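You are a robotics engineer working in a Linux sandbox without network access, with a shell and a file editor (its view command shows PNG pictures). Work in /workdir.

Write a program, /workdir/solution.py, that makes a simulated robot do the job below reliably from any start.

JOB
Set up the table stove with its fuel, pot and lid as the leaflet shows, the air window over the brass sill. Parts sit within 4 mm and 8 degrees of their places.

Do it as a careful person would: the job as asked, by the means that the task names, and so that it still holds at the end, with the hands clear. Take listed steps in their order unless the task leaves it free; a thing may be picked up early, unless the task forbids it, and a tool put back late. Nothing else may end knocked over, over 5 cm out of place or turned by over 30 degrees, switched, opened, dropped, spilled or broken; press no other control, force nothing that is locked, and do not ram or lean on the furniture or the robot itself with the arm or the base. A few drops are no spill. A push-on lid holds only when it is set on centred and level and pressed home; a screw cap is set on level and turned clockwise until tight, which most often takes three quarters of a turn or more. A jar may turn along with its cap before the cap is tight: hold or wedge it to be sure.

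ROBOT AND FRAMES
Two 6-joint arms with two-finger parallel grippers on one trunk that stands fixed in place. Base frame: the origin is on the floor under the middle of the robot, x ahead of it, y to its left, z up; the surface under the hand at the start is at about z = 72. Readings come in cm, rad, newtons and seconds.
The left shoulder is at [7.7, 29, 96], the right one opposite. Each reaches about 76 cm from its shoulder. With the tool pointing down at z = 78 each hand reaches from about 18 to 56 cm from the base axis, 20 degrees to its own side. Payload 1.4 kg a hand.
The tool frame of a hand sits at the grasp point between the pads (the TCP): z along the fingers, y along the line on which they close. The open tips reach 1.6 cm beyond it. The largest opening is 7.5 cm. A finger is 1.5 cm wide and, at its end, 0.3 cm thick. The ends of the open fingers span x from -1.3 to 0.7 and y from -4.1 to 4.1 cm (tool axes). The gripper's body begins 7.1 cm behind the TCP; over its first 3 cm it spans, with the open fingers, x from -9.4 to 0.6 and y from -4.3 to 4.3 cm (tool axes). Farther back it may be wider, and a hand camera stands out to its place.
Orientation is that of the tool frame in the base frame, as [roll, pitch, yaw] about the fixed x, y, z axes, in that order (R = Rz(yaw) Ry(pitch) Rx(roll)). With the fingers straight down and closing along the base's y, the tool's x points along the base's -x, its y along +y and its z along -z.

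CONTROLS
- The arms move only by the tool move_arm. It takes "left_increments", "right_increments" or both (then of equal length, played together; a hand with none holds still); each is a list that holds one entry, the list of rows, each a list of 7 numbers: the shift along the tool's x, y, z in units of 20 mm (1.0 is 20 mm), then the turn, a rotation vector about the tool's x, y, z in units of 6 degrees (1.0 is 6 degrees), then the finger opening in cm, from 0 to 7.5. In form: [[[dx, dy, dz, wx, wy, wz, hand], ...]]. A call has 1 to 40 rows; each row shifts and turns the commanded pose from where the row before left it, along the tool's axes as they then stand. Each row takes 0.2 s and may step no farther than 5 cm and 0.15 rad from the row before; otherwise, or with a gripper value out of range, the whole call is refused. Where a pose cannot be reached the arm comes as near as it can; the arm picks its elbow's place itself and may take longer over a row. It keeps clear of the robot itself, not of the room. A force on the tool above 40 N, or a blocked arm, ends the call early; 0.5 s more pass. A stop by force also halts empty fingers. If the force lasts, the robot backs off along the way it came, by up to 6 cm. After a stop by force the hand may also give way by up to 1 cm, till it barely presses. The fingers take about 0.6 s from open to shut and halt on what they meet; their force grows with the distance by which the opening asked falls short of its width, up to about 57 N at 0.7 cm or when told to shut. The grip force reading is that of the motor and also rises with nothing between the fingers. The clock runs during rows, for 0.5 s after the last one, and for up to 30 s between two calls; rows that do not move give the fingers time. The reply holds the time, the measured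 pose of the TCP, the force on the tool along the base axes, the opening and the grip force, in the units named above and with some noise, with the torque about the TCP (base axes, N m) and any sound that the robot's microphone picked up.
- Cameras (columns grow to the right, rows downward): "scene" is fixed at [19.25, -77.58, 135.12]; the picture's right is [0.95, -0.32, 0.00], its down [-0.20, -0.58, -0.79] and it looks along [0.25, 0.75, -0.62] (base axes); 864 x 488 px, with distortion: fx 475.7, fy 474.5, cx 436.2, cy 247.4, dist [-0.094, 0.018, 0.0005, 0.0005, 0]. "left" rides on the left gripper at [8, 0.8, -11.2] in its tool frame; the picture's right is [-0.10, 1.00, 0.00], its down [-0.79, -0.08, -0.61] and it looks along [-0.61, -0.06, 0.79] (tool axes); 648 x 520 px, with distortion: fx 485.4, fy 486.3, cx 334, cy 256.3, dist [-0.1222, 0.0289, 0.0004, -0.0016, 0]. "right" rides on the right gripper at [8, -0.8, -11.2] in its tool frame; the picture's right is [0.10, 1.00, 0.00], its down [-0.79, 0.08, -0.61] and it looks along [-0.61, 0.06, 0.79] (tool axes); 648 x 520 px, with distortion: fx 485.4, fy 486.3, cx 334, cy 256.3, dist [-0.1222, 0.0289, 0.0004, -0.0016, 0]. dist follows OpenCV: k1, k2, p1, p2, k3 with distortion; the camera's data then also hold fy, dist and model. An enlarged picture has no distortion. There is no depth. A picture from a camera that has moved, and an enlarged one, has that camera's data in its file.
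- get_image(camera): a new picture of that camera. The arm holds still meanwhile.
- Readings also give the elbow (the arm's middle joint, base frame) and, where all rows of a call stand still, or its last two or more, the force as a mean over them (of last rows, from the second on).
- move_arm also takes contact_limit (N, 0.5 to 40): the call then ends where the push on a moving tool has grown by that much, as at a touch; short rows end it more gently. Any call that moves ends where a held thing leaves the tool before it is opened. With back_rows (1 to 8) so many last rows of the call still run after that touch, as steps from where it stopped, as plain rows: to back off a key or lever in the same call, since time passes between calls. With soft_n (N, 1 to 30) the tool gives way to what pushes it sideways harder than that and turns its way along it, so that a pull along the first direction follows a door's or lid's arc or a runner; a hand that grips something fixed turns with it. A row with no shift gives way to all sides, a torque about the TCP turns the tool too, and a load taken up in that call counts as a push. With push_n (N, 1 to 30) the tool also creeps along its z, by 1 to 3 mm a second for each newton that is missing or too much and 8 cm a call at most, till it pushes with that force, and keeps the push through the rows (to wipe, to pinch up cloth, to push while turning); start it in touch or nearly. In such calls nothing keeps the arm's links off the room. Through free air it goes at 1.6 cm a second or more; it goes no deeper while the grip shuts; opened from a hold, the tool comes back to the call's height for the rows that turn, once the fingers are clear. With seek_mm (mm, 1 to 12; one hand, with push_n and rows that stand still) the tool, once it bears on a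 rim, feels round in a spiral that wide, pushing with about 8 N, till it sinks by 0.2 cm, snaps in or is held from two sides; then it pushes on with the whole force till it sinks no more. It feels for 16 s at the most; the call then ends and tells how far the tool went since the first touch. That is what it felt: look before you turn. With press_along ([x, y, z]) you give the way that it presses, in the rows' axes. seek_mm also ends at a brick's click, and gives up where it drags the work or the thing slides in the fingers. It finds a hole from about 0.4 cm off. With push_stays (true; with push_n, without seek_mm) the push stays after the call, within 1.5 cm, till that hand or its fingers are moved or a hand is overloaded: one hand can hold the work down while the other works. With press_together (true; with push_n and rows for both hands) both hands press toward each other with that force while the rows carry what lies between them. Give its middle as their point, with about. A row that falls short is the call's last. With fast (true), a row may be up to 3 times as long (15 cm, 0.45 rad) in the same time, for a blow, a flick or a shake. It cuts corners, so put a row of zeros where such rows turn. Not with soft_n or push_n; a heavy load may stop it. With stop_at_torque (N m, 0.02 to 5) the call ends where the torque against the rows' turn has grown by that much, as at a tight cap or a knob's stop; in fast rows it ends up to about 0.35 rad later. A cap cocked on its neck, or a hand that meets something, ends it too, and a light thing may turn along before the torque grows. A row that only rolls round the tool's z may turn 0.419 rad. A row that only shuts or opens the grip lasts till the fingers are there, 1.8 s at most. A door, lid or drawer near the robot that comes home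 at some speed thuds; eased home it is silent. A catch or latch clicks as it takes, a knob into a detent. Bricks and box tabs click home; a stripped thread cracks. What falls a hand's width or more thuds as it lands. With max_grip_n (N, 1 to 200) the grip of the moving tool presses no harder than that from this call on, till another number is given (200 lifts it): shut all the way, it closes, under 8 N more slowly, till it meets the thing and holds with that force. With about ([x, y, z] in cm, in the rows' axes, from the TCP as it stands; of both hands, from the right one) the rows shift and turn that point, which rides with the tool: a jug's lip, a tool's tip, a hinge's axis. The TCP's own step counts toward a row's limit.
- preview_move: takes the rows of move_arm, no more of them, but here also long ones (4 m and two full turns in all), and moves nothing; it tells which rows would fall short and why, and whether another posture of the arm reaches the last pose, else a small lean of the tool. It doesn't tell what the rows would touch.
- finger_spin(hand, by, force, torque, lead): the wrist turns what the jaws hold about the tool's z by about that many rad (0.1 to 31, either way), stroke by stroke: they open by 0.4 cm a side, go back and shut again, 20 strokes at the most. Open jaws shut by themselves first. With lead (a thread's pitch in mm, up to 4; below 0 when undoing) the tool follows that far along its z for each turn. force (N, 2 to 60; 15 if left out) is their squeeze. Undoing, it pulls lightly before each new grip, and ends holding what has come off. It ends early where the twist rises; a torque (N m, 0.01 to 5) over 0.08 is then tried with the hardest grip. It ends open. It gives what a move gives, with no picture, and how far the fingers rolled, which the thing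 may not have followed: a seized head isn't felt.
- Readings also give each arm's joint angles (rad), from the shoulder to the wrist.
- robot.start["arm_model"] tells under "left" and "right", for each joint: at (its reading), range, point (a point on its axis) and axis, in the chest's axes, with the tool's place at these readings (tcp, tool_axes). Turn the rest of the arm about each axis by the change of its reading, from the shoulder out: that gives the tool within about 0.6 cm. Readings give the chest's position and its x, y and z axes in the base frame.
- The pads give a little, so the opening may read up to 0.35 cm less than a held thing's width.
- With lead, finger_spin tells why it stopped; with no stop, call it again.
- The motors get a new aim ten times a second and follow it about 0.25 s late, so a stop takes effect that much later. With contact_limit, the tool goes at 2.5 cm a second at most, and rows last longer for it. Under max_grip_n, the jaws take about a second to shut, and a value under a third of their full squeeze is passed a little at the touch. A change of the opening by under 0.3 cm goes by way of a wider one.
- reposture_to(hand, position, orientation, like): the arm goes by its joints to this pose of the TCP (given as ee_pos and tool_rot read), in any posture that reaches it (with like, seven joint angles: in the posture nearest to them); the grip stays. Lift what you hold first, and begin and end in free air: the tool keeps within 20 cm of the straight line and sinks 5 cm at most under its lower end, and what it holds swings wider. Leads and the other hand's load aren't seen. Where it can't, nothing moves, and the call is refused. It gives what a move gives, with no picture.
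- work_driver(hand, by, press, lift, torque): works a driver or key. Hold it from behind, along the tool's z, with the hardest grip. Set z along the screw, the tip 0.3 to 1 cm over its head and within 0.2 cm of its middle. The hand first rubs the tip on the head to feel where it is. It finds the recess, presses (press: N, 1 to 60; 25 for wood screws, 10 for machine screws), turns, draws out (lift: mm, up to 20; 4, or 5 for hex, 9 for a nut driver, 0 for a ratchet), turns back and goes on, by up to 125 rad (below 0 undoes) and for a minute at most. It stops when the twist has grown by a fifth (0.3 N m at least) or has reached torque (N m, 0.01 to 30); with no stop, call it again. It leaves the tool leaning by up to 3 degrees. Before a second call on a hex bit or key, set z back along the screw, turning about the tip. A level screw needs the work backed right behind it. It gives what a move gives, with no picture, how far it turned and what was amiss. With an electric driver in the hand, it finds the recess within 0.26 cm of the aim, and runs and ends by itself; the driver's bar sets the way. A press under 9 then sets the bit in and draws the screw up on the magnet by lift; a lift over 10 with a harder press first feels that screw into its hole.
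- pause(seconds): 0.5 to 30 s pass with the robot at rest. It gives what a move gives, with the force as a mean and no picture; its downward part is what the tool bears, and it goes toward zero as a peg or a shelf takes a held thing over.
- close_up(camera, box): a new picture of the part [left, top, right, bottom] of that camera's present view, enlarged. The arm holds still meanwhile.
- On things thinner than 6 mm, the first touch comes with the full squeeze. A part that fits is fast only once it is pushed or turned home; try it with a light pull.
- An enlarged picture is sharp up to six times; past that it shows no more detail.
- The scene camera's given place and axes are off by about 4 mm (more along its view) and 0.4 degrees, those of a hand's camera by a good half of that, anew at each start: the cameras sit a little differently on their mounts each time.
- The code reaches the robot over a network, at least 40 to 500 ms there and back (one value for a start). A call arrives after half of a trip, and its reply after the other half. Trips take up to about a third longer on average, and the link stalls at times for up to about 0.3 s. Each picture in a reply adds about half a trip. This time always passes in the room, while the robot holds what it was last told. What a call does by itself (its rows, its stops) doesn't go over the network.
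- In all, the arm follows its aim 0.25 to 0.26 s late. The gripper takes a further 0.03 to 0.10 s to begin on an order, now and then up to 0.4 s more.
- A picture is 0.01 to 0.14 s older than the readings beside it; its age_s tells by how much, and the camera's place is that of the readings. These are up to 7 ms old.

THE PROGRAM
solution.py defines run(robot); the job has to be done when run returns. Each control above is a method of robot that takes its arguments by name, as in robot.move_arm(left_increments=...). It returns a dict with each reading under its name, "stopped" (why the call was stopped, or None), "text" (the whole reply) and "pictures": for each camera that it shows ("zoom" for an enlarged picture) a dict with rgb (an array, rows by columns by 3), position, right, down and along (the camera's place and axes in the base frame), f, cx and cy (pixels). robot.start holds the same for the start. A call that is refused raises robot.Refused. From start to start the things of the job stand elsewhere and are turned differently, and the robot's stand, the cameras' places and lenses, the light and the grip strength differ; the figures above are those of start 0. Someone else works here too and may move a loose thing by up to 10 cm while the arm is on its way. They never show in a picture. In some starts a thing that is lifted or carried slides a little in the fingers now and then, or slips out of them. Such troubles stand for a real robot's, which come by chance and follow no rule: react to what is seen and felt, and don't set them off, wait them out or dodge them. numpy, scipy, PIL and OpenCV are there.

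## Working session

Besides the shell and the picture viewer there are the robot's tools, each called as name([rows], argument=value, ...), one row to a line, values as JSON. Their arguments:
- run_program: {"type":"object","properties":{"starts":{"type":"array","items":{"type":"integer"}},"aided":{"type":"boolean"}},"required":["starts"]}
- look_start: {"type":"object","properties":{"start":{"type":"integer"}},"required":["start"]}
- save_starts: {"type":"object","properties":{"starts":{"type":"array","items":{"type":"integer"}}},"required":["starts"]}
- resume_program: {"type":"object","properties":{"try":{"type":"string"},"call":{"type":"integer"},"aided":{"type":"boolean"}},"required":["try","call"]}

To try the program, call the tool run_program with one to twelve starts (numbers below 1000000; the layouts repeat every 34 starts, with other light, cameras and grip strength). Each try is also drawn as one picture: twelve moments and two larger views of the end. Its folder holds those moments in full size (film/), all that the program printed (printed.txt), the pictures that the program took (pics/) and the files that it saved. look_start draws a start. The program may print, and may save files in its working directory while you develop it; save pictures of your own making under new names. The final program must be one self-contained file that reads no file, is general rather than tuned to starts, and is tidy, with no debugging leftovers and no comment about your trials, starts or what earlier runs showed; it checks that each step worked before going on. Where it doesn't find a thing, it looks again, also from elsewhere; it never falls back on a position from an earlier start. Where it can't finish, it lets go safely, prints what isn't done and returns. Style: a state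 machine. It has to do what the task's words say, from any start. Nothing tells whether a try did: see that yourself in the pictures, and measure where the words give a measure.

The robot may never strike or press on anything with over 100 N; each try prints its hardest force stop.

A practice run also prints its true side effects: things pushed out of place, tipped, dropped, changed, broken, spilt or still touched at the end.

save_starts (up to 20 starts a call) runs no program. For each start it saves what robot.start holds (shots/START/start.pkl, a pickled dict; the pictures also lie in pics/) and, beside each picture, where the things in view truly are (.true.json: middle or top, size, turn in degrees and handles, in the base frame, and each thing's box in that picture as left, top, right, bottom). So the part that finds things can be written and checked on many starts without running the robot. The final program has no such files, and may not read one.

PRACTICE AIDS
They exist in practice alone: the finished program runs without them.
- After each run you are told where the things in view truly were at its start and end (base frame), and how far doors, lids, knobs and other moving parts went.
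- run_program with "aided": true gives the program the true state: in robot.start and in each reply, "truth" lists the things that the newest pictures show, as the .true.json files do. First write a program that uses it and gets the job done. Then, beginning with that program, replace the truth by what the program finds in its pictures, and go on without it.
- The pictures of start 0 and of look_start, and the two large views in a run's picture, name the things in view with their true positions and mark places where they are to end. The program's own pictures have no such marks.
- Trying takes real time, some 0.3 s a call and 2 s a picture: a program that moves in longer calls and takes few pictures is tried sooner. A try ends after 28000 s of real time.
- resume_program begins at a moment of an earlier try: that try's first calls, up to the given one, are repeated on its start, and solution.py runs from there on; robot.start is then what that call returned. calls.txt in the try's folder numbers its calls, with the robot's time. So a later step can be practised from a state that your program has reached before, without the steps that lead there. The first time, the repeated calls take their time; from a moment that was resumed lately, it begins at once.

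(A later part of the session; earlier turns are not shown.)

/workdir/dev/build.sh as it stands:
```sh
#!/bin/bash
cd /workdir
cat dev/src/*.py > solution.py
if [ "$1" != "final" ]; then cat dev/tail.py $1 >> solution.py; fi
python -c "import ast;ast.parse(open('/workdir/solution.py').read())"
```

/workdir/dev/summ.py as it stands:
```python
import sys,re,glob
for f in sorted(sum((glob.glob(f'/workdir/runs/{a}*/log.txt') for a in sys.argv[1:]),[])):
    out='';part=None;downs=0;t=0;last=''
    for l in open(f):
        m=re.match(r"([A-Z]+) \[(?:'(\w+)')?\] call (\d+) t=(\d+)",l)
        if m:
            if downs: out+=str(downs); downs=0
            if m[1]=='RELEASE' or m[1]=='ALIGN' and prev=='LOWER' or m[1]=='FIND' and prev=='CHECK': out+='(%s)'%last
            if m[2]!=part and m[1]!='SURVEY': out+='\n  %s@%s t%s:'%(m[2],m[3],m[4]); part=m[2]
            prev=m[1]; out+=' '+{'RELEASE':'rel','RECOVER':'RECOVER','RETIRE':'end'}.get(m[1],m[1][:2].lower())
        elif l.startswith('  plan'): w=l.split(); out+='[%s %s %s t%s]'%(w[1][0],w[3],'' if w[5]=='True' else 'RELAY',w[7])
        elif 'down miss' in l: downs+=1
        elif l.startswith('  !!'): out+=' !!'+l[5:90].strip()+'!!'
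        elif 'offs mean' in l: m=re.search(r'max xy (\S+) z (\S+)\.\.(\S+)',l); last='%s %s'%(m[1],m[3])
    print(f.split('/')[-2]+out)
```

```bash
cd /workdir; python dev/summ.py 031; wc -l /tmp/s1.txt; grep -c ROOM /tmp/s1.txt; grep -E "NONE|Error" /tmp/s1.txt
```

```text
031_start27 wa su fi
  pan@11 t29: pl[r 0.32  t25] re gr1 li ca al4 lo ve(0.06 -0.02) rel ch(0.06 -0.02) fi
  cup@45 t101: pl[r 0.85  t40] re gr2 li ca al4 lo ve(0.03 0.06) rel ch(0.03 0.06) fi
  tablet@83 t181: pl[l 0.33 RELAY t25]
  stove@83 t181: re gr1 li ca al3 lo(0.11 0.12) rel ch(0.11 0.12) fi
  tablet@112 t246: pl[l 3.56 RELAY t45] re gr2 li ca al3 lo(0.18 0.13) rel ch(0.18 0.13) fi pl[r 0.34  t25] re gr1 li ca al3 lo ve(0.10 -0.05) rel ch(0.10 -0.05) fi
  stove@176 t387: pl[r 1.02  t35] re gr2 li ca al4 lo ve ro ve(0.17 0.09) rel ch(0.17 0.09) fi
  trivet@217 t473: pl[r 0.65  t30] re gr1 li ca al4 lo ve(0.07 0.05) rel ch(0.07 0.05) fi
  pot@251 t545: pl[r 0.35  t25] re gr1 li ca !!Interrupted stopped in row 12 (right hand): the held thing left the tool; the command!! RECOVER fi pl[r 0.34  t25] re gr1 li ca al5 lo ve al5 lo ve(0.07 -0.03) rel ch(0.07 -0.03) fi
  lid@320 t710: pl[r 6.43 RELAY t35] re gr2 li ca al4 lo ve al2 lo ve(0.04 0.26) rel ch(0.04 0.26) fi pl[l 4.33  t75] re gr1 li ca al5 lo ve al2 lo ve al2 lo ve ro ve(0.02 0.23) rel ch(0.02 0.23) fi re end
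031_start29 wa su fi
  pan@17 t45: pl[r 0.27  t25] re gr1 li ca al3 lo ve(0.06 -0.04) rel ch(0.06 -0.04) fi
  cup@50 t106: pl[l 1.98 RELAY t30] re gr1 li ca al3 lo(0.00 0.09) rel ch(0.00 0.09) fi pl[r 0.26  t25] re gr1 li ca al2 lo ve(0.05 0.02) rel ch(0.05 0.02) fi
  tablet@113 t231: pl[r 3.00  t45] re gr4 li ca al4 lo ve(0.14 0.29) rel ch(0.14 0.29) fi
  stove@155 t320: pl[r 0.71  t35] re gr1 li ca al5 lo ve ro ve(0.04 0.11) rel ch(0.04 0.11) fi
  trivet@195 t400: pl[r 0.94  t25] re gr1 li ca al3 lo ve(0.05 0.11) rel ch(0.05 0.11) fi
  pot@228 t467: pl[r 0.28  t25] re gr1 li ca al4 lo ve(0.09 -0.07) rel ch(0.09 -0.07) fi
  lid@262 t532: pl[r 1.12  t25] re gr2 li ca al3 lo ve(0.09 0.08) rel ch(0.09 0.08) fi re end
031_start32 wa su fi
  pan@11 t29: pl[r 0.31  t25] re gr1 li ca al3 lo ve(0.09 -0.02) rel ch(0.09 -0.02) fi
  cup@44 t102: pl[l 1.46  t45] re gr1 li ca al6 lo ve(0.03 0.12) rel ch(0.03 0.12) fi
  tablet@80 t188: pl[r 0.62  t30] re gr2 li ca al5 lo ve(0.08 0.01) rel ch(0.08 0.01) fi
  stove@117 t278: pl[l 2.29 RELAY t20] re gr1 li !!Setback the stove did not come along!! RECOVER ca al3 lo(0.24 0.27) rel ch(0.24 0.27) fi pl[l 2.61 RELAY t20] re gr1 li ca al3 lo(0.06 0.06) rel ch(0.06 0.06) fi pl[r 0.79  t30] re gr2 li ca al6 lo ve(0.09 0.06) rel ch(0.09 0.06) fi
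  trivet@218 t513: pl[r 0.59  t25] re gr1 li !!Interrupted stopped in row 9 (right hand): the held thing left the tool; the commande!! RECOVER fi pl[r 0.59  t25] re gr1 li ca al6 lo ve(0.06 0.08) rel ch(0.06 0.08) fi
  pot@273 t716: pl[r 0.27  t25] re gr1 li ca al5 lo ve(0.03 -0.01) rel ch(0.03 -0.01) fi
  lid@308 t797: pl[r 2.40  t35] re gr1 li ca al3 lo ve(0.05 0.18) rel ch(0.05 0.18) fi re end
031_start348 wa su fi
  pan@11 t29: pl[l 0.96  t35] re gr1 li ca al4 lo ve(0.05 -0.00) rel ch(0.05 -0.00) fi
  cup@45 t114: pl[l 1.37  t35] re gr2 li ca al5 lo ve(0.04 0.04) rel ch(0.04 0.04) fi
  tablet@84 t216: pl[l 0.82  t35] re gr1 li ca al3 lo ve(0.13 -0.00) rel ch(0.13 -0.00) fi
  stove@123 t316: pl[l 2.54 RELAY t15] re gr1 li ca al3 lo(0.21 0.02) rel ch(0.21 0.02) fi pl[r 0.84  t35] re gr1 li ca al8 lo ve ro ve(0.12 0.07) rel ch(0.12 0.07) fi
  trivet@196 t498: pl[r 0.79  t30] re gr1 li ca al5 lo ve ro ve(0.09 0.08) rel ch(0.09 0.08) fi
  pot@235 t596: pl[r 0.42  t25] re gr1 li ca al4 lo ve(0.05 0.13) rel ch(0.05 0.13) fi
  lid@269 t678: pl[r 4.86 RELAY t35] re gr2 li ca al2 lo ve(0.19 0.15) rel ch(0.19 0.15) fi pl[r 2.88  t60] re gr1 li ca al4 lo ve ro ve(0.15 0.18) rel ch(0.15 0.18) fi re end
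031_start61 wa su fi
  pan@17 t45: pl[r 0.31  t25] re gr1 li ca al3 lo ve(0.05 -0.04) rel ch(0.05 -0.04) fi
  cup@50 t112: pl[r 0.85  t40] re gr1 li ca al6 lo ve(0.03 0.05) rel ch(0.03 0.05) fi
  tablet@88 t197: pl[l 0.34 RELAY t25]
  stove@88 t197: re gr2 li ca al3 lo(0.12 -0.08) rel ch(0.12 -0.08) fi
  tablet@119 t268: pl[l 3.52 RELAY t45] re gr2 li ca al3 lo(0.17 0.05) rel ch(0.17 0.05) fi pl[r 0.35  t25] re gr2 li ca al4 lo ve(0.08 -0.01) rel ch(0.08 -0.01) fi
  stove@186 t418: pl[r 1.02  t35] re gr1 li ca al3 lo ve(0.04 -0.03) rel ch(0.04 -0.03) fi
  trivet@220 t489: pl[r 0.65  t30] re gr1 li ca al6 lo ve ro ve(0.11 0.08) rel ch(0.11 0.08) fi
  pot@260 t578: pl[r 0.35  t25] re gr1 li ca al4 lo ve(0.12 -0.06) rel ch(0.12 -0.06) fi
  lid@294 t651: pl[r 6.50 RELAY t35] re gr2 li ca al3 lo ve(0.26 0.26) rel ch(0.26 0.26) fi pl[l 4.42  t75] re gr2 li ca al2 lo ve(0.11 0.16) rel ch(0.11 0.16) fi re end
031_start66 wa su fi
  pan@11 t29: pl[r 0.30  t25] re gr1 li ca al5 lo ve(0.06 -0.05) rel ch(0.06 -0.05) fi
  cup@46 t109: pl[l 1.46  t45] re gr2 li ca al2 lo ve ro ve(0.04 0.04) rel ch(0.04 0.04) fi
  tablet@84 t189: pl[r 0.62  t30] re gr2 li ca al6 lo ve(0.05 0.03) rel ch(0.05 0.03) fi
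  stove@122 t282: pl[l 2.30 RELAY t20] re gr1 li ca al3 lo(0.11 0.16) rel ch(0.11 0.16) fi pl[r 0.66  t25] re gr2 li ca al6 lo ve(0.18 0.00) rel ch(0.18 0.00) fi
  trivet@192 t441: pl[r 0.59  t25] re gr1 li ca al5 lo ve(0.04 0.06) rel ch(0.04 0.06) fi
  pot@227 t523: pl[r 0.27  t25] re gr1 li ca al5 lo ve(0.06 -0.04) rel ch(0.06 -0.04) fi
  lid@262 t600: pl[r 2.48  t35] re gr1 li ca al5 lo ve(0.05 0.11) rel ch(0.05 0.11) fi re end
170 /tmp/s1.txt
6
40 55s [41. -2.] pa* l t-5 c2.3|cu l t-20 c2.4|ta l t20 c0.4|st l t15 c1.1|tr r t-10 c5.8|po r t20 c0.2|li NONE(22,-24,109)
117 133s [41.  4.] pa l t-20 c2.7|cu l t20 c0.2|ta l t15 c0.2|st l t15 c0.3|tr NONE(21,7,141)|po r t20 c0.3|li* l t40 c3.5
139 196s [40. -2.] pa l t-25 c3.1|cu* l t20 c0.4|ROOM stove l t15 c0.2 to [40. 24.]|ta l t-15 c4.3|st l t20 c0.8|tr NONE(23,-7,-126)|po r t20 c0.2|li r t-20 c5.0>l t35 c0.9
147 114s [ 41. -13.] pa r t10 c1.3|cu r t25 c0.5|ta r t35 c0.9|st l t30 c1.1|tr NONE(22,-14,101)|po r t20 c0.2|li* r t-10 c2.5
```

```bash
cd /workdir; cp -r dev/src dev/old/src_031; dev/build.sh final; grep -c Recorder solution.py; python dev/t_unused.py; awk 'length>120' solution.py; diff dev/old/solution_027.py solution.py | grep '^>' ; pgrep -af t_stress
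```

```text
0
arg outline eye 240
default never used viewpoints bearing
default never used viewpoints other_goal
default never used viewpoints sight
>     loose: bool = False         # its play and that of the parts below add up to more than is allowed
>         Seat("trivet", 1.0, 1.6, ANY_YAW, 2.1, True)),
>         Seat("pot", 4.92, 5.7, (0, 180), 6.2, True, (0, -3, 3, -6, 6))),
>         if held and shot.camera != parent:  # from afar, only a slide across the view can be told
>             sight = np.r_[unit(inverse(seen.pose)[:3, 3]), 0, 0, 0]
>             jolt = (np.eye(6) - np.outer(sight, sight)) @ jolt @ (np.eye(6) - np.outer(sight, sight))
>     def warily(self, planning, *arguments):
>         """The first plan that turns up as the caution is lessened."""
>             plan = planning(*arguments)
>     def put_away(self, name, shunned, spots):
>         """A move of a part to one of these free spots on the table."""
>         goals = [upright(*spot, yaw * DEG) for spot, _ in spots for yaw in ANY_YAW[::3]]
>     def make_room(self, name, others):
>         """One of the other loose parts, and a move of it after which the named one can be taken."""
>         place, links = self.belief.pose(name)[:3, 3], self.belief.links
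>         for other in sorted(others, key=lambda other: length(links[other][:3, 3] - place))[:2]:
>             for spot, room in self.free_spots(other)[:6]:
>                 stood, links[other] = links[other], upright(*spot, yaw_of(links[other]))
>                 helps = self.warily(self.next_move, name, ())
>                 links[other] = stood
>                 plan = helps and self.warily(self.put_away, other, (), [(spot, room)])
>                 if plan:
>                     return other, plan
>         return name, None
> 
>         margins = arm.kin.margin(path)
>         path = path[np.minimum.accumulate(margins) > np.clip(margins[0] - 0.02, -0.3, 0)]
>     def sink(self, side, tool, start, end, sway=0 * X):
>         """Goes on down, slowly, from one height over this pose to another, circling twice round the point `sway`."""
>         shares = np.linspace(0, 1, int((start - end) / 0.2) + (22 if sway.any() else 3))[1:]
>         path = [self.readings(side, shift(sway - turn(Z * 4 * np.pi * share) @ sway) @ tool,
>                               [start + share * (end - start)])[0] for share in shares]
>         self.arms[side].follow(path + self.trim[side], relax=False)
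> MOST_PICKS, MOST_TROUBLES, MOST_DEAD_ENDS = 36, 24, 6   # for the whole job
> SWAY = 0.22                                             # radius of the circles that free a caught part
>     VERIFY = auto()
>     ROCK = auto()
>         self.shunned, self.lost_before, self.rocked = [], set(), False
>     def push_in(self, height, sway=0 * X):
>         """Lowers the part from this height over its goal; from high up, only as long as it follows."""
>         tool, stop = self.placing_pose(), height - 1.35 if height > 1.95 else -0.25
>         self.hands.sink(self.side, tool, height, stop, sway)
>         if stop > 0 and self.offsets(self.goal())[:, 2].mean() < stop + 0.45:
>             self.hands.sink(self.side, tool, stop, -0.25)
>         self.arm.relax()
> 
>         planner = self.planner
>         if self.name == self.pending[0]:
>             self.plan = planner.warily(planner.next_move, self.name, self.shunned)
>         else:
>             self.plan = planner.warily(planner.put_away, self.name, self.shunned, planner.free_spots(self.name)[:6])
>             loose = [name for name in self.pending
>                      if name != self.name and self.eyes.knows(name) and self.belief.on_table(name)]
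>             self.name, self.plan = planner.make_room(self.name, loose)
>         if self.plan is None:
>         self.insertions, self.rocked = self.insertions + 1, False
>             self.carries = max(self.carries, MOST_CARRIES)
>             self.shunned.append((self.side, self.plan.grip))
>         self.push_in(self.entry() + HOVER)
>         return State.VERIFY if self.plan.seated else State.RELEASE
> 
>     def on_verify(self):
>         """Looks whether the part is down in its seat."""
>         high, aside = offsets[:, 2].max(), length(offsets[:, :2]).max()
>         choosy = self.part.seat.loose and self.plan.final and self.insertions <= 3
>         if high < 0.35 and aside < 0.4 and not (choosy and self.off_axis(self.name) > 0.2 + 0.03 * self.insertions):
>         if 0.35 <= high < self.entry() and aside < 0.4 and not self.rocked:
>             return State.ROCK
>         self.hands.rise(self.side, max(self.entry() + HOVER - offsets[:, 2].min(), 0.5) + 0.5)
> 
>     def on_rock(self):
>         """Works the part off the edge on which it has caught, toward the middle of its seat."""
>         self.rocked = True
>         offset = self.offsets(self.goal()).mean(axis=0)
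>         self.push_in(offset[2], -SWAY * unit(offset * [1, 1, 0]))
>         return State.VERIFY
```

run_program(starts=[1041,1043,1044,1045,1046,1047,1048,1049,1050,1051,1052,1053], aided=false)

```text
start 1041: the program ran to its end; ended at 693 s after 294 calls; force stops 0; side effects: none; picture: runs/032_start1041/film.png
truly, at the start (base frame, cm): slate stove base middle [55.2, -7.7, 74.3], turned -97.0 degrees; round ash pan middle [36.5, -0.6, 72.9], turned -118.0 degrees; brass fire cup middle [43.6, 23.0, 73.5], turned -178.0 degrees; blue fuel tablet middle [33.7, 22.9, 73.2], turned -158.0 degrees; clay stove middle [56.9, 13.9, 76.1], turned 125.0 degrees; iron cross trivet middle [34.9, -18.1, 72.8], turned -12.0 degrees; black stew pot middle [55.8, -27.6, 74.9], turned -91.0 degrees; wooden pot lid middle [39.1, -34.6, 73.9], turned -89.0 degrees
truly, at the end (base frame, cm): slate stove base middle [55.2, -7.7, 74.3], turned -97.0 degrees; round ash pan middle [55.3, -7.7, 74.5], turned -124.0 degrees; brass fire cup middle [55.2, -7.7, 76.9], turned -168.0 degrees; blue fuel tablet middle [55.3, -7.7, 78.6], turned -180.0 degrees; clay stove middle [55.1, -7.7, 77.7], turned -97.0 degrees; iron cross trivet middle [55.1, -7.7, 81.8], turned -7.0 degrees; black stew pot middle [55.2, -7.7, 84.8], turned -84.0 degrees; wooden pot lid middle [55.3, -7.8, 88.8], turned 83.0 degrees
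The stove is set up.

start 1043: the program ran to its end; ended at 1491 s after 544 calls; force stops 0; side effects: none; picture: runs/032_start1043/film.png
truly, at the start (base frame, cm): slate stove base middle [55.5, -12.0, 74.3], turned -89.0 degrees; round ash pan middle [37.1, 4.4, 72.9], turned -28.0 degrees; brass fire cup middle [43.9, 23.5, 73.5], turned 1.0 degrees; blue fuel tablet middle [62.7, 3.5, 73.2], turned 93.0 degrees; clay stove middle [57.0, 17.8, 76.1], turned 147.0 degrees; iron cross trivet middle [36.3, -13.9, 72.8], turned 93.0 degrees; black stew pot middle [55.4, -39.8, 74.9], turned -49.0 degrees; wooden pot lid middle [36.0, -34.9, 73.9], turned 170.0 degrees; leaflet middle [77.9, -13.5, 85.3], turned -88.0 degrees
truly, at the end (base frame, cm): slate stove base middle [55.5, -12.0, 74.3], turned -89.0 degrees; round ash pan middle [55.6, -12.0, 74.5], turned -27.0 degrees; brass fire cup middle [55.6, -12.0, 76.9], turned 2.0 degrees; blue fuel tablet middle [55.6, -12.0, 78.6], turned 94.0 degrees; clay stove middle [55.5, -12.0, 77.7], turned -89.0 degrees; iron cross trivet middle [55.6, -12.0, 81.8], turned 91.0 degrees; black stew pot middle [55.6, -12.0, 84.8], turned -48.0 degrees; wooden pot lid middle [55.6, -12.1, 88.8], turned -90.0 degrees
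Trouble in GRASP: the tablet is not in view
The stove is set up.

start 1044: the program ran to its end; ended at 572 s after 267 calls; force stops 0; side effects: none; picture: runs/032_start1044/film.png
truly, at the start (base frame, cm): slate stove base middle [44.7, 1.2, 74.3], turned 76.0 degrees; round ash pan middle [27.6, 7.5, 72.9], turned -97.0 degrees; brass fire cup middle [27.2, 29.4, 73.5], turned 168.0 degrees; blue fuel tablet middle [27.5, 21.0, 73.2], turned 29.0 degrees; clay stove middle [42.9, 21.2, 76.1], turned -12.0 degrees; iron cross trivet middle [24.8, -8.2, 72.8], turned 2.0 degrees; black stew pot middle [47.6, -28.8, 74.9], turned -101.0 degrees; wooden pot lid middle [26.9, -32.1, 73.9], turned 120.0 degrees; leaflet middle [70.6, -6.7, 85.3], turned -85.0 degrees
truly, at the end (base frame, cm): slate stove base middle [44.7, 1.2, 74.3], turned 76.0 degrees; round ash pan middle [44.6, 1.2, 74.5], turned -111.0 degrees; brass fire cup middle [44.7, 1.2, 76.9], turned -176.0 degrees; blue fuel tablet middle [44.8, 1.2, 78.6], turned 15.0 degrees; clay stove middle [44.8, 1.2, 77.7], turned 76.0 degrees; iron cross trivet middle [44.8, 1.2, 81.8], turned 76.0 degrees; black stew pot middle [44.7, 1.1, 84.8], turned -98.0 degrees; wooden pot lid middle [44.7, 1.2, 88.8], turned -103.0 degrees
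The stove is set up.

start 1045: the program ran to its end; ended at 761 s after 307 calls; force stops 0; side effects: none; picture: runs/032_start1045/film.png
truly, at the start (base frame, cm): slate stove base middle [51.6, -2.2, 74.3], turned -91.0 degrees; round ash pan middle [39.2, 16.6, 72.9], turned -115.0 degrees; brass fire cup middle [38.4, 29.5, 73.5], turned 39.0 degrees; blue fuel tablet middle [51.6, 13.8, 73.2], turned 121.0 degrees; clay stove middle [55.9, 26.7, 76.1], turned -143.0 degrees; iron cross trivet middle [34.2, -0.2, 72.8], turned 173.0 degrees; black stew pot middle [58.0, -24.3, 74.9], turned -94.0 degrees; wooden pot lid middle [35.2, -22.3, 73.9], turned -177.0 degrees
truly, at the end (base frame, cm): slate stove base middle [51.6, -2.2, 74.3], turned -91.0 degrees; round ash pan middle [51.7, -2.2, 74.5], turned -114.0 degrees; brass fire cup middle [51.7, -2.2, 76.9], turned 40.0 degrees; blue fuel tablet middle [51.8, -2.3, 78.6], turned 93.0 degrees; clay stove middle [51.7, -2.2, 77.7], turned -91.0 degrees; iron cross trivet middle [51.7, -2.3, 81.8], turned 179.0 degrees; black stew pot middle [51.7, -2.4, 84.8], turned -92.0 degrees; wooden pot lid middle [51.7, -2.4, 88.8], turned -91.0 degrees
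Trouble in VERIFY: the lid has slid in the fingers
The stove is set up.

start 1046: the program ran to its end; ended at 710 s after 301 calls; force stops 0; side effects: none; picture: runs/032_start1046/film.png
truly, at the start (base frame, cm): slate stove base middle [50.1, 0.8, 74.3], turned -88.0 degrees; round ash pan middle [37.9, 34.3, 72.9], turned -81.0 degrees; brass fire cup middle [63.9, 33.2, 73.5], turned 15.0 degrees; blue fuel tablet middle [31.1, 18.0, 73.2], turned -28.0 degrees; clay stove middle [49.5, 20.1, 76.1], turned -75.0 degrees; iron cross trivet middle [30.7, -0.4, 72.8], turned -55.0 degrees; black stew pot middle [51.0, -25.2, 74.9], turned 101.0 degrees; wooden pot lid middle [31.3, -22.5, 73.9], turned -23.0 degrees
truly, at the end (base frame, cm): slate stove base middle [50.1, 0.8, 74.3], turned -88.0 degrees; round ash pan middle [50.1, 0.8, 74.5], turned -81.0 degrees; brass fire cup middle [50.2, 0.8, 76.9], turned 1.0 degrees; blue fuel tablet middle [50.3, 0.7, 78.6], turned -40.0 degrees; clay stove middle [50.1, 0.7, 77.7], turned -88.0 degrees; iron cross trivet middle [50.2, 0.7, 81.8], turned -88.0 degrees; black stew pot middle [50.2, 0.6, 84.8], turned 105.0 degrees; wooden pot lid middle [50.1, 0.8, 88.8], turned 92.0 degrees
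Trouble in CARRY: stopped in row 12 (right hand): the held thing left the tool; the commanded pose is now the measured one
The stove is set up.

start 1047: the program ran to its end; ended at 1109 s after 409 calls; force stops 0; side effects: none; picture: runs/032_start1047/film.png
truly, at the start (base frame, cm): slate stove base middle [55.6, -13.0, 74.3], turned -88.0 degrees; round ash pan middle [37.4, 6.0, 72.9], turned 26.0 degrees; brass fire cup middle [40.1, 18.8, 73.5], turned -103.0 degrees; blue fuel tablet middle [64.2, 11.7, 73.2], turned 94.0 degrees; clay stove middle [52.9, 9.3, 76.1], turned -19.0 degrees; iron cross trivet middle [36.4, -11.9, 72.8], turned -64.0 degrees; black stew pot middle [55.8, -37.7, 74.9], turned -108.0 degrees; wooden pot lid middle [36.7, -40.2, 73.9], turned 96.0 degrees
truly, at the end (base frame, cm): slate stove base middle [55.6, -13.0, 74.3], turned -88.0 degrees; round ash pan middle [55.6, -13.1, 74.5], turned 31.0 degrees; brass fire cup middle [55.7, -13.1, 76.9], turned -116.0 degrees; blue fuel tablet middle [55.6, -13.1, 78.6], turned 141.0 degrees; clay stove middle [55.6, -13.0, 77.7], turned -87.0 degrees; iron cross trivet middle [55.6, -13.1, 81.8], turned -87.0 degrees; black stew pot middle [55.6, -13.2, 84.8], turned -106.0 degrees; wooden pot lid middle [55.7, -13.2, 88.8], turned 95.0 degrees
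Trouble in CARRY: stopped in row 10 (left hand): the held thing left the tool; the commanded pose is now the measured one
The stove is set up.

start 1048: the program ran to its end; ended at 747 s after 314 calls; force stops 0; side effects: none; picture: runs/032_start1048/film.png
truly, at the start (base frame, cm): slate stove base middle [45.6, -8.6, 74.3], turned -92.0 degrees; round ash pan middle [23.8, 11.8, 72.9], turned 7.0 degrees; brass fire cup middle [30.5, 23.8, 73.5], turned 179.0 degrees; blue fuel tablet middle [22.3, -7.4, 73.2], turned -67.0 degrees; clay stove middle [47.2, 18.2, 76.1], turned 155.0 degrees; iron cross trivet middle [27.8, -19.0, 72.8], turned 178.0 degrees; black stew pot middle [45.7, -34.1, 74.9], turned 174.0 degrees; wooden pot lid middle [27.2, -39.7, 73.9], turned 66.0 degrees; leaflet middle [70.7, -13.0, 85.3], turned -92.0 degrees
truly, at the end (base frame, cm): slate stove base middle [45.6, -8.6, 74.3], turned -92.0 degrees; round ash pan middle [45.7, -8.5, 74.5], turned -39.0 degrees; brass fire cup middle [45.7, -8.6, 76.9], turned 179.0 degrees; blue fuel tablet middle [45.7, -8.7, 78.6], turned -97.0 degrees; clay stove middle [45.7, -8.7, 77.7], turned -92.0 degrees; iron cross trivet middle [45.6, -8.7, 81.8], turned 178.0 degrees; black stew pot middle [45.7, -8.7, 84.8], turned 173.0 degrees; wooden pot lid middle [45.6, -8.5, 88.8], turned 88.0 degrees
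Trouble in LIFT: the stove did not come along
Trouble in CARRY: stopped in row 12 (right hand): the held thing left the tool; the commanded pose is now the measured one
The stove is set up.

start 1049: the program ran to its end; ended at 674 s after 317 calls; force stops 0; side effects: none; picture: runs/032_start1049/film.png
truly, at the start (base frame, cm): slate stove base middle [55.7, -17.1, 74.3], turned -178.0 degrees; round ash pan middle [36.4, 6.7, 72.9], turned 168.0 degrees; brass fire cup middle [63.0, 19.6, 73.5], turned 77.0 degrees; blue fuel tablet middle [44.8, 24.5, 73.2], turned -108.0 degrees; clay stove middle [53.0, 6.5, 76.1], turned -163.0 degrees; iron cross trivet middle [33.8, -21.9, 72.8], turned -35.0 degrees; black stew pot middle [55.2, -39.4, 74.9], turned 160.0 degrees; wooden pot lid middle [34.0, -39.7, 73.9], turned -178.0 degrees
truly, at the end (base frame, cm): slate stove base middle [55.7, -17.1, 74.3], turned -178.0 degrees; round ash pan middle [55.8, -17.1, 74.5], turned 167.0 degrees; brass fire cup middle [55.8, -17.1, 76.9], turned 80.0 degrees; blue fuel tablet middle [55.9, -17.2, 78.6], turned -136.0 degrees; clay stove middle [55.8, -17.1, 77.7], turned -177.0 degrees; iron cross trivet middle [55.7, -17.2, 81.8], turned -87.0 degrees; black stew pot middle [55.8, -17.2, 84.8], turned 163.0 degrees; wooden pot lid middle [55.7, -17.1, 88.8], turned -176.0 degrees
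The stove is set up.

start 1050: the program ran to its end; ended at 610 s after 271 calls; force stops 0; side effects: none; picture: runs/032_start1050/film.png
truly, at the start (base frame, cm): slate stove base middle [47.4, -8.6, 74.3], turned -88.0 degrees; round ash pan middle [31.5, 11.0, 72.9], turned 108.0 degrees; brass fire cup middle [51.3, 26.7, 73.5], turned -121.0 degrees; blue fuel tablet middle [25.9, 23.5, 73.2], turned 10.0 degrees; clay stove middle [48.1, 13.3, 76.1], turned -133.0 degrees; iron cross trivet middle [30.0, -10.0, 72.8], turned -48.0 degrees; black stew pot middle [51.4, -27.8, 74.9], turned -97.0 degrees; wooden pot lid middle [31.9, -33.6, 73.9], turned -126.0 degrees; leaflet middle [72.7, 4.6, 85.3], turned -102.0 degrees
truly, at the end (base frame, cm): slate stove base middle [47.4, -8.6, 74.3], turned -88.0 degrees; round ash pan middle [47.5, -8.6, 74.5], turned 110.0 degrees; brass fire cup middle [47.5, -8.6, 76.9], turned -118.0 degrees; blue fuel tablet middle [47.4, -8.7, 78.6], turned -18.0 degrees; clay stove middle [47.4, -8.6, 77.7], turned -87.0 degrees; iron cross trivet middle [47.5, -8.6, 81.8], turned -87.0 degrees; black stew pot middle [47.4, -8.5, 84.8], turned -96.0 degrees; wooden pot lid middle [47.4, -8.5, 88.8], turned -88.0 degrees
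The stove is set up.

start 1051: the program ran to its end; ended at 564 s after 269 calls; force stops 0; side effects: none; picture: runs/032_start1051/film.png
truly, at the start (base frame, cm): slate stove base middle [44.2, -2.2, 74.3], turned -89.0 degrees; round ash pan middle [25.1, 12.0, 72.9], turned 171.0 degrees; brass fire cup middle [28.7, 22.3, 73.5], turned -148.0 degrees; blue fuel tablet middle [29.1, 33.6, 73.2], turned 45.0 degrees; clay stove middle [44.8, 21.7, 76.1], turned -163.0 degrees; iron cross trivet middle [24.6, -6.3, 72.8], turned -46.0 degrees; black stew pot middle [47.5, -26.6, 74.9], turned -85.0 degrees; wooden pot lid middle [28.2, -27.0, 73.9], turned 75.0 degrees; leaflet middle [68.8, 5.2, 85.3], turned -78.0 degrees
truly, at the end (base frame, cm): slate stove base middle [44.2, -2.2, 74.3], turned -89.0 degrees; brass fire cup middle [44.3, -2.2, 76.9], turned -147.0 degrees; blue fuel tablet middle [44.4, -2.2, 78.6], turned 61.0 degrees; clay stove middle [44.2, -2.3, 77.7], turned -89.0 degrees; iron cross trivet middle [44.3, -2.2, 81.8], turned 0.0 degrees; black stew pot middle [44.2, -2.3, 84.8], turned -85.0 degrees; wooden pot lid middle [44.2, -2.3, 88.8], turned 91.0 degrees
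The stove is set up.

start 1052: the program ran to its end; ended at 891 s after 361 calls; force stops 0; side effects: none; picture: runs/032_start1052/film.png
truly, at the start (base frame, cm): slate stove base middle [55.0, -9.6, 74.3], turned -102.0 degrees; round ash pan middle [36.3, 7.9, 72.9], turned -108.0 degrees; brass fire cup middle [50.0, 21.8, 73.5], turned 163.0 degrees; blue fuel tablet middle [38.0, 17.8, 73.2], turned -153.0 degrees; clay stove middle [51.2, 9.2, 76.1], turned 97.0 degrees; iron cross trivet middle [34.6, -15.0, 72.8], turned -43.0 degrees; black stew pot middle [57.3, -31.6, 74.9], turned 104.0 degrees; wooden pot lid middle [37.3, -44.1, 73.9], turned -116.0 degrees
truly, at the end (base frame, cm): slate stove base middle [55.0, -9.6, 74.3], turned -102.0 degrees; round ash pan middle [55.0, -9.6, 74.5], turned -105.0 degrees; brass fire cup middle [55.0, -9.7, 76.9], turned -165.0 degrees; blue fuel tablet middle [55.0, -9.7, 78.6], turned -149.0 degrees; clay stove middle [54.9, -9.7, 77.7], turned -102.0 degrees; iron cross trivet middle [54.9, -9.7, 81.8], turned -102.0 degrees; black stew pot middle [54.9, -9.8, 84.8], turned 111.0 degrees; wooden pot lid middle [54.8, -9.8, 88.8], turned -102.0 degrees
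Trouble in GRASP: the fingers do not get round the cup
Trouble in CARRY: stopped in row 10 (right hand): the held thing left the tool; the commanded pose is now the measured one
The stove is set up.

start 1053: the program ran to its end; ended at 667 s after 290 calls; force stops 0; side effects: none; picture: runs/032_start1053/film.png
truly, at the start (base frame, cm): slate stove base middle [44.1, -0.8, 74.3], turned -85.0 degrees; round ash pan middle [27.6, 16.2, 72.9], turned 99.0 degrees; brass fire cup middle [35.3, 32.2, 73.5], turned 141.0 degrees; blue fuel tablet middle [22.1, 30.2, 73.2], turned 67.0 degrees; clay stove middle [47.2, 23.7, 76.1], turned 6.0 degrees; iron cross trivet middle [24.5, -3.9, 72.8], turned -48.0 degrees; black stew pot middle [46.1, -24.3, 74.9], turned 145.0 degrees; wooden pot lid middle [27.2, -27.3, 73.9], turned 2.0 degrees; leaflet middle [68.7, 7.1, 85.3], turned -93.0 degrees
truly, at the end (base frame, cm): slate stove base middle [44.1, -0.8, 74.3], turned -85.0 degrees; round ash pan middle [44.2, -0.8, 74.5], turned 88.0 degrees; brass fire cup middle [44.2, -0.8, 76.9], turned 146.0 degrees; blue fuel tablet middle [44.3, -0.7, 78.6], turned 86.0 degrees; clay stove middle [44.1, -0.9, 77.7], turned -85.0 degrees; iron cross trivet middle [44.1, -0.8, 81.8], turned 5.0 degrees; black stew pot middle [44.1, -0.9, 84.8], turned 151.0 degrees; wooden pot lid middle [44.0, -0.8, 88.8], turned 95.0 degrees
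The stove is set up.
```

```bash
cd /workdir; cmp solution.py runs/032_start1053/solution.py && echo same file; grep -nE "open\(|pickle|truth|Recorder" solution.py; for d in runs/032_*; do echo "$d: $(tr '\n' '|' < $d/printed.txt | cut -c1-260)"; done
python - <<'EOF'
import numpy as np
# base; pan, cup, tablet, stove, trivet, pot, lid; base turn, stove turn, trivet turn, lid turn
R={1041:([55.2,-7.7],[[55.3,-7.7],[55.2,-7.7],[55.3,-7.7],[55.1,-7.7],[55.1,-7.7],[55.2,-7.7],[55.3,-7.8]],-97,-97,-7,83),
1043:([55.5,-12],[[55.6,-12]]*3+[[55.5,-12],[55.6,-12],[55.6,-12],[55.6,-12.1]],-89,-89,91,-90),
1044:([44.7,1.2],[[44.6,1.2],[44.7,1.2],[44.8,1.2],[44.8,1.2],[44.8,1.2],[44.7,1.1],[44.7,1.2]],76,76,76,-103),
1045:([51.6,-2.2],[[51.7,-2.2],[51.7,-2.2],[51.8,-2.3],[51.7,-2.2],[51.7,-2.3],[51.7,-2.4],[51.7,-2.4]],-91,-91,179,-91),
1046:([50.1,.8],[[50.1,.8],[50.2,.8],[50.3,.7],[50.1,.7],[50.2,.7],[50.2,.6],[50.1,.8]],-88,-88,-88,92),
1047:([55.6,-13],[[55.6,-13.1],[55.7,-13.1],[55.6,-13.1],[55.6,-13],[55.6,-13.1],[55.6,-13.2],[55.7,-13.2]],-88,-87,-87,95),
1048:([45.6,-8.6],[[45.7,-8.5],[45.7,-8.6],[45.7,-8.7],[45.7,-8.7],[45.6,-8.7],[45.7,-8.7],[45.6,-8.5]],-92,-92,178,88),
1049:([55.7,-17.1],[[55.8,-17.1],[55.8,-17.1],[55.9,-17.2],[55.8,-17.1],[55.7,-17.2],[55.8,-17.2],[55.7,-17.1]],-178,-177,-87,-176),
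1050:([47.4,-8.6],[[47.5,-8.6],[47.5,-8.6],[47.4,-8.7],[47.4,-8.6],[47.5,-8.6],[47.4,-8.5],[47.4,-8.5]],-88,-87,-87,-88),
1051:([44.2,-2.2],[[44.3,-2.2],[44.4,-2.2],[44.2,-2.3],[44.3,-2.2],[44.2,-2.3],[44.2,-2.3]],-89,-89,0,91),
1052:([55,-9.6],[[55,-9.6],[55,-9.7],[55,-9.7],[54.9,-9.7],[54.9,-9.7],[54.9,-9.8],[54.8,-9.8]],-102,-102,-102,-102),
1053:([44.1,-.8],[[44.2,-.8],[44.2,-.8],[44.3,-.7],[44.1,-.9],[44.1,-.8],[44.1,-.9],[44,-.8]],-85,-85,5,95)}
w=lambda a,m:abs((a+m/2)%m-m/2)
for k,(b,p,yb,ys,yt,yl) in R.items(): print(k,'worst off axis %.1f mm'%(10*np.linalg.norm(np.array(p)-b,axis=1).max()),'turns',w(ys-yb,360),w(yt-yb,90),w(yl-yb,180))
EOF
```

```text
same file
1875:    def open(self, side):
2089:                self.hands.open(side)
runs/032_start1041: The stove is set up.|
runs/032_start1043: Trouble in GRASP: the tablet is not in view|The stove is set up.|
runs/032_start1044: The stove is set up.|
runs/032_start1045: Trouble in VERIFY: the lid has slid in the fingers|The stove is set up.|
runs/032_start1046: Trouble in CARRY: stopped in row 12 (right hand): the held thing left the tool; the commanded pose is now the measured one|The stove is set up.|
runs/032_start1047: Trouble in CARRY: stopped in row 10 (left hand): the held thing left the tool; the commanded pose is now the measured one|The stove is set up.|
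runs/032_start1048: Trouble in LIFT: the stove did not come along|Trouble in CARRY: stopped in row 12 (right hand): the held thing left the tool; the commanded pose is now the measured one|The stove is set up.|
runs/032_start1049: The stove is set up.|
runs/032_start1050: The stove is set up.|
runs/032_start1051: The stove is set up.|
runs/032_start1052: Trouble in GRASP: the fingers do not get round the cup|Trouble in CARRY: stopped in row 10 (right hand): the held thing left the tool; the commanded pose is now the measured one|The stove is set up.|
runs/032_start1053: The stove is set up.|
1041 worst off axis 1.4 mm turns 0.0 0.0 0.0
1043 worst off axis 1.4 mm turns 0.0 0.0 1.0
1044 worst off axis 1.0 mm turns 0.0 0.0 1.0
1045 worst off axis 2.2 mm turns 0.0 0.0 0.0
1046 worst off axis 2.2 mm turns 0.0 0.0 0.0
1047 worst off axis 2.2 mm turns 1.0 1.0 3.0
1048 worst off axis 1.4 mm turns 0.0 0.0 0.0
1049 worst off axis 2.2 mm turns 1.0 1.0 2.0
1050 worst off axis 1.0 mm turns 1.0 1.0 0.0
1051 worst off axis 2.0 mm turns 0.0 1.0 0.0
1052 worst off axis 2.8 mm turns 0.0 0.0 0.0
1053 worst off axis 2.2 mm turns 0.0 0.0 0.0
```

View /workdir/runs/032_start1043/film.png

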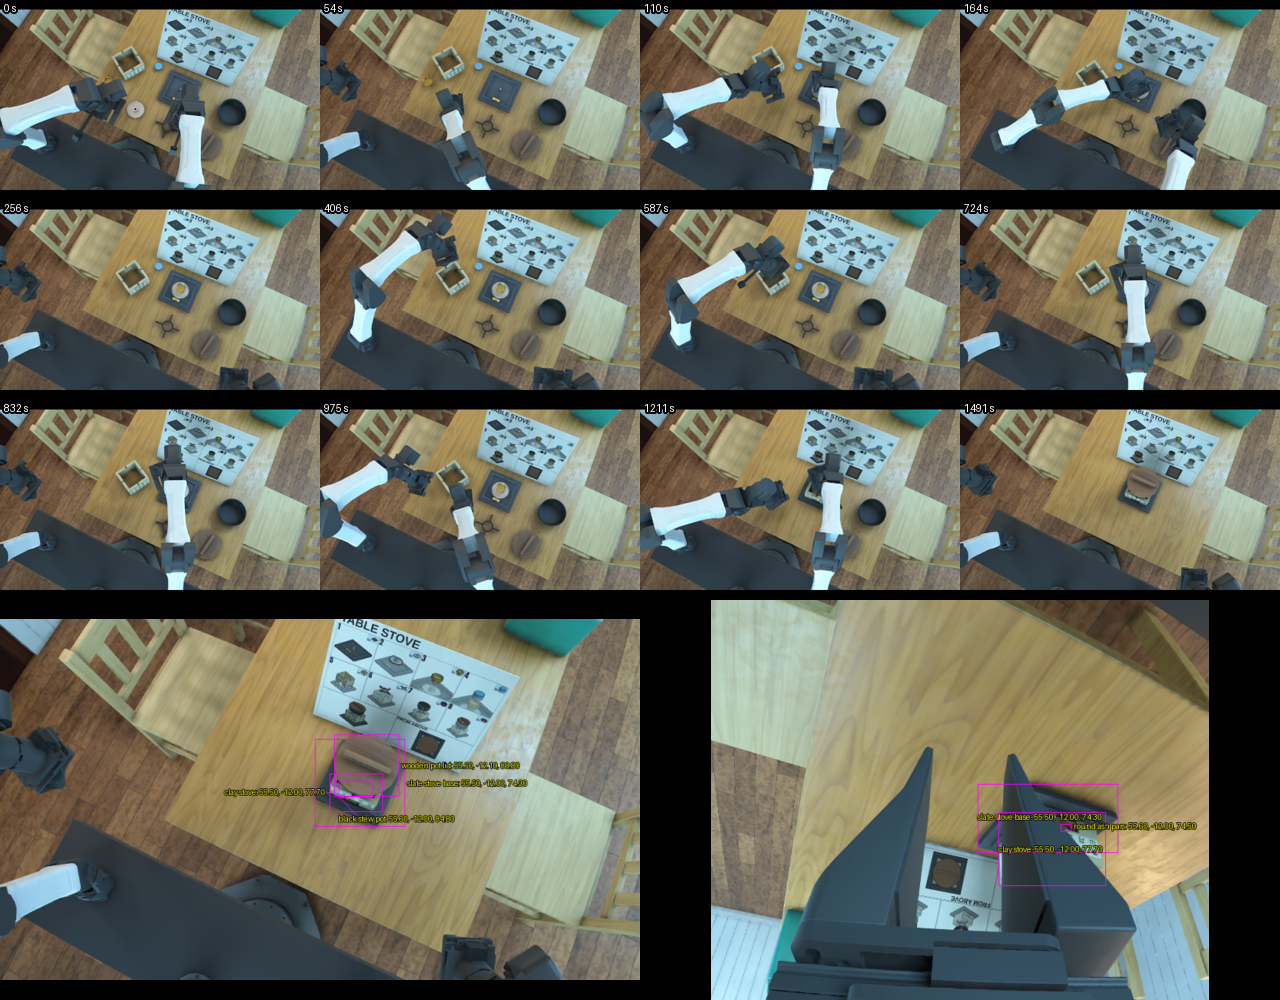

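View /workdir/runs/032_start1047/film.png

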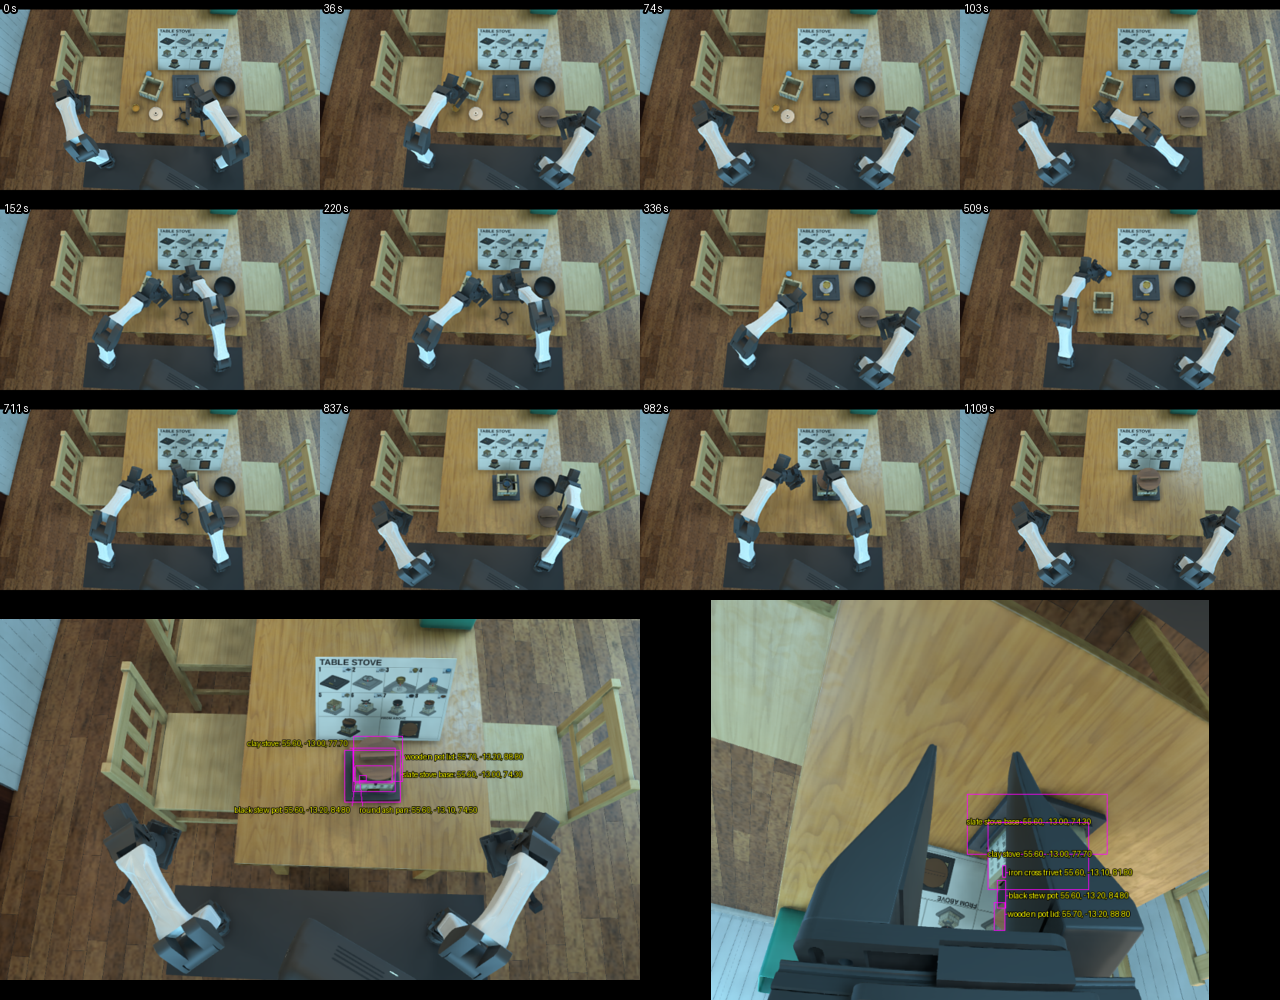

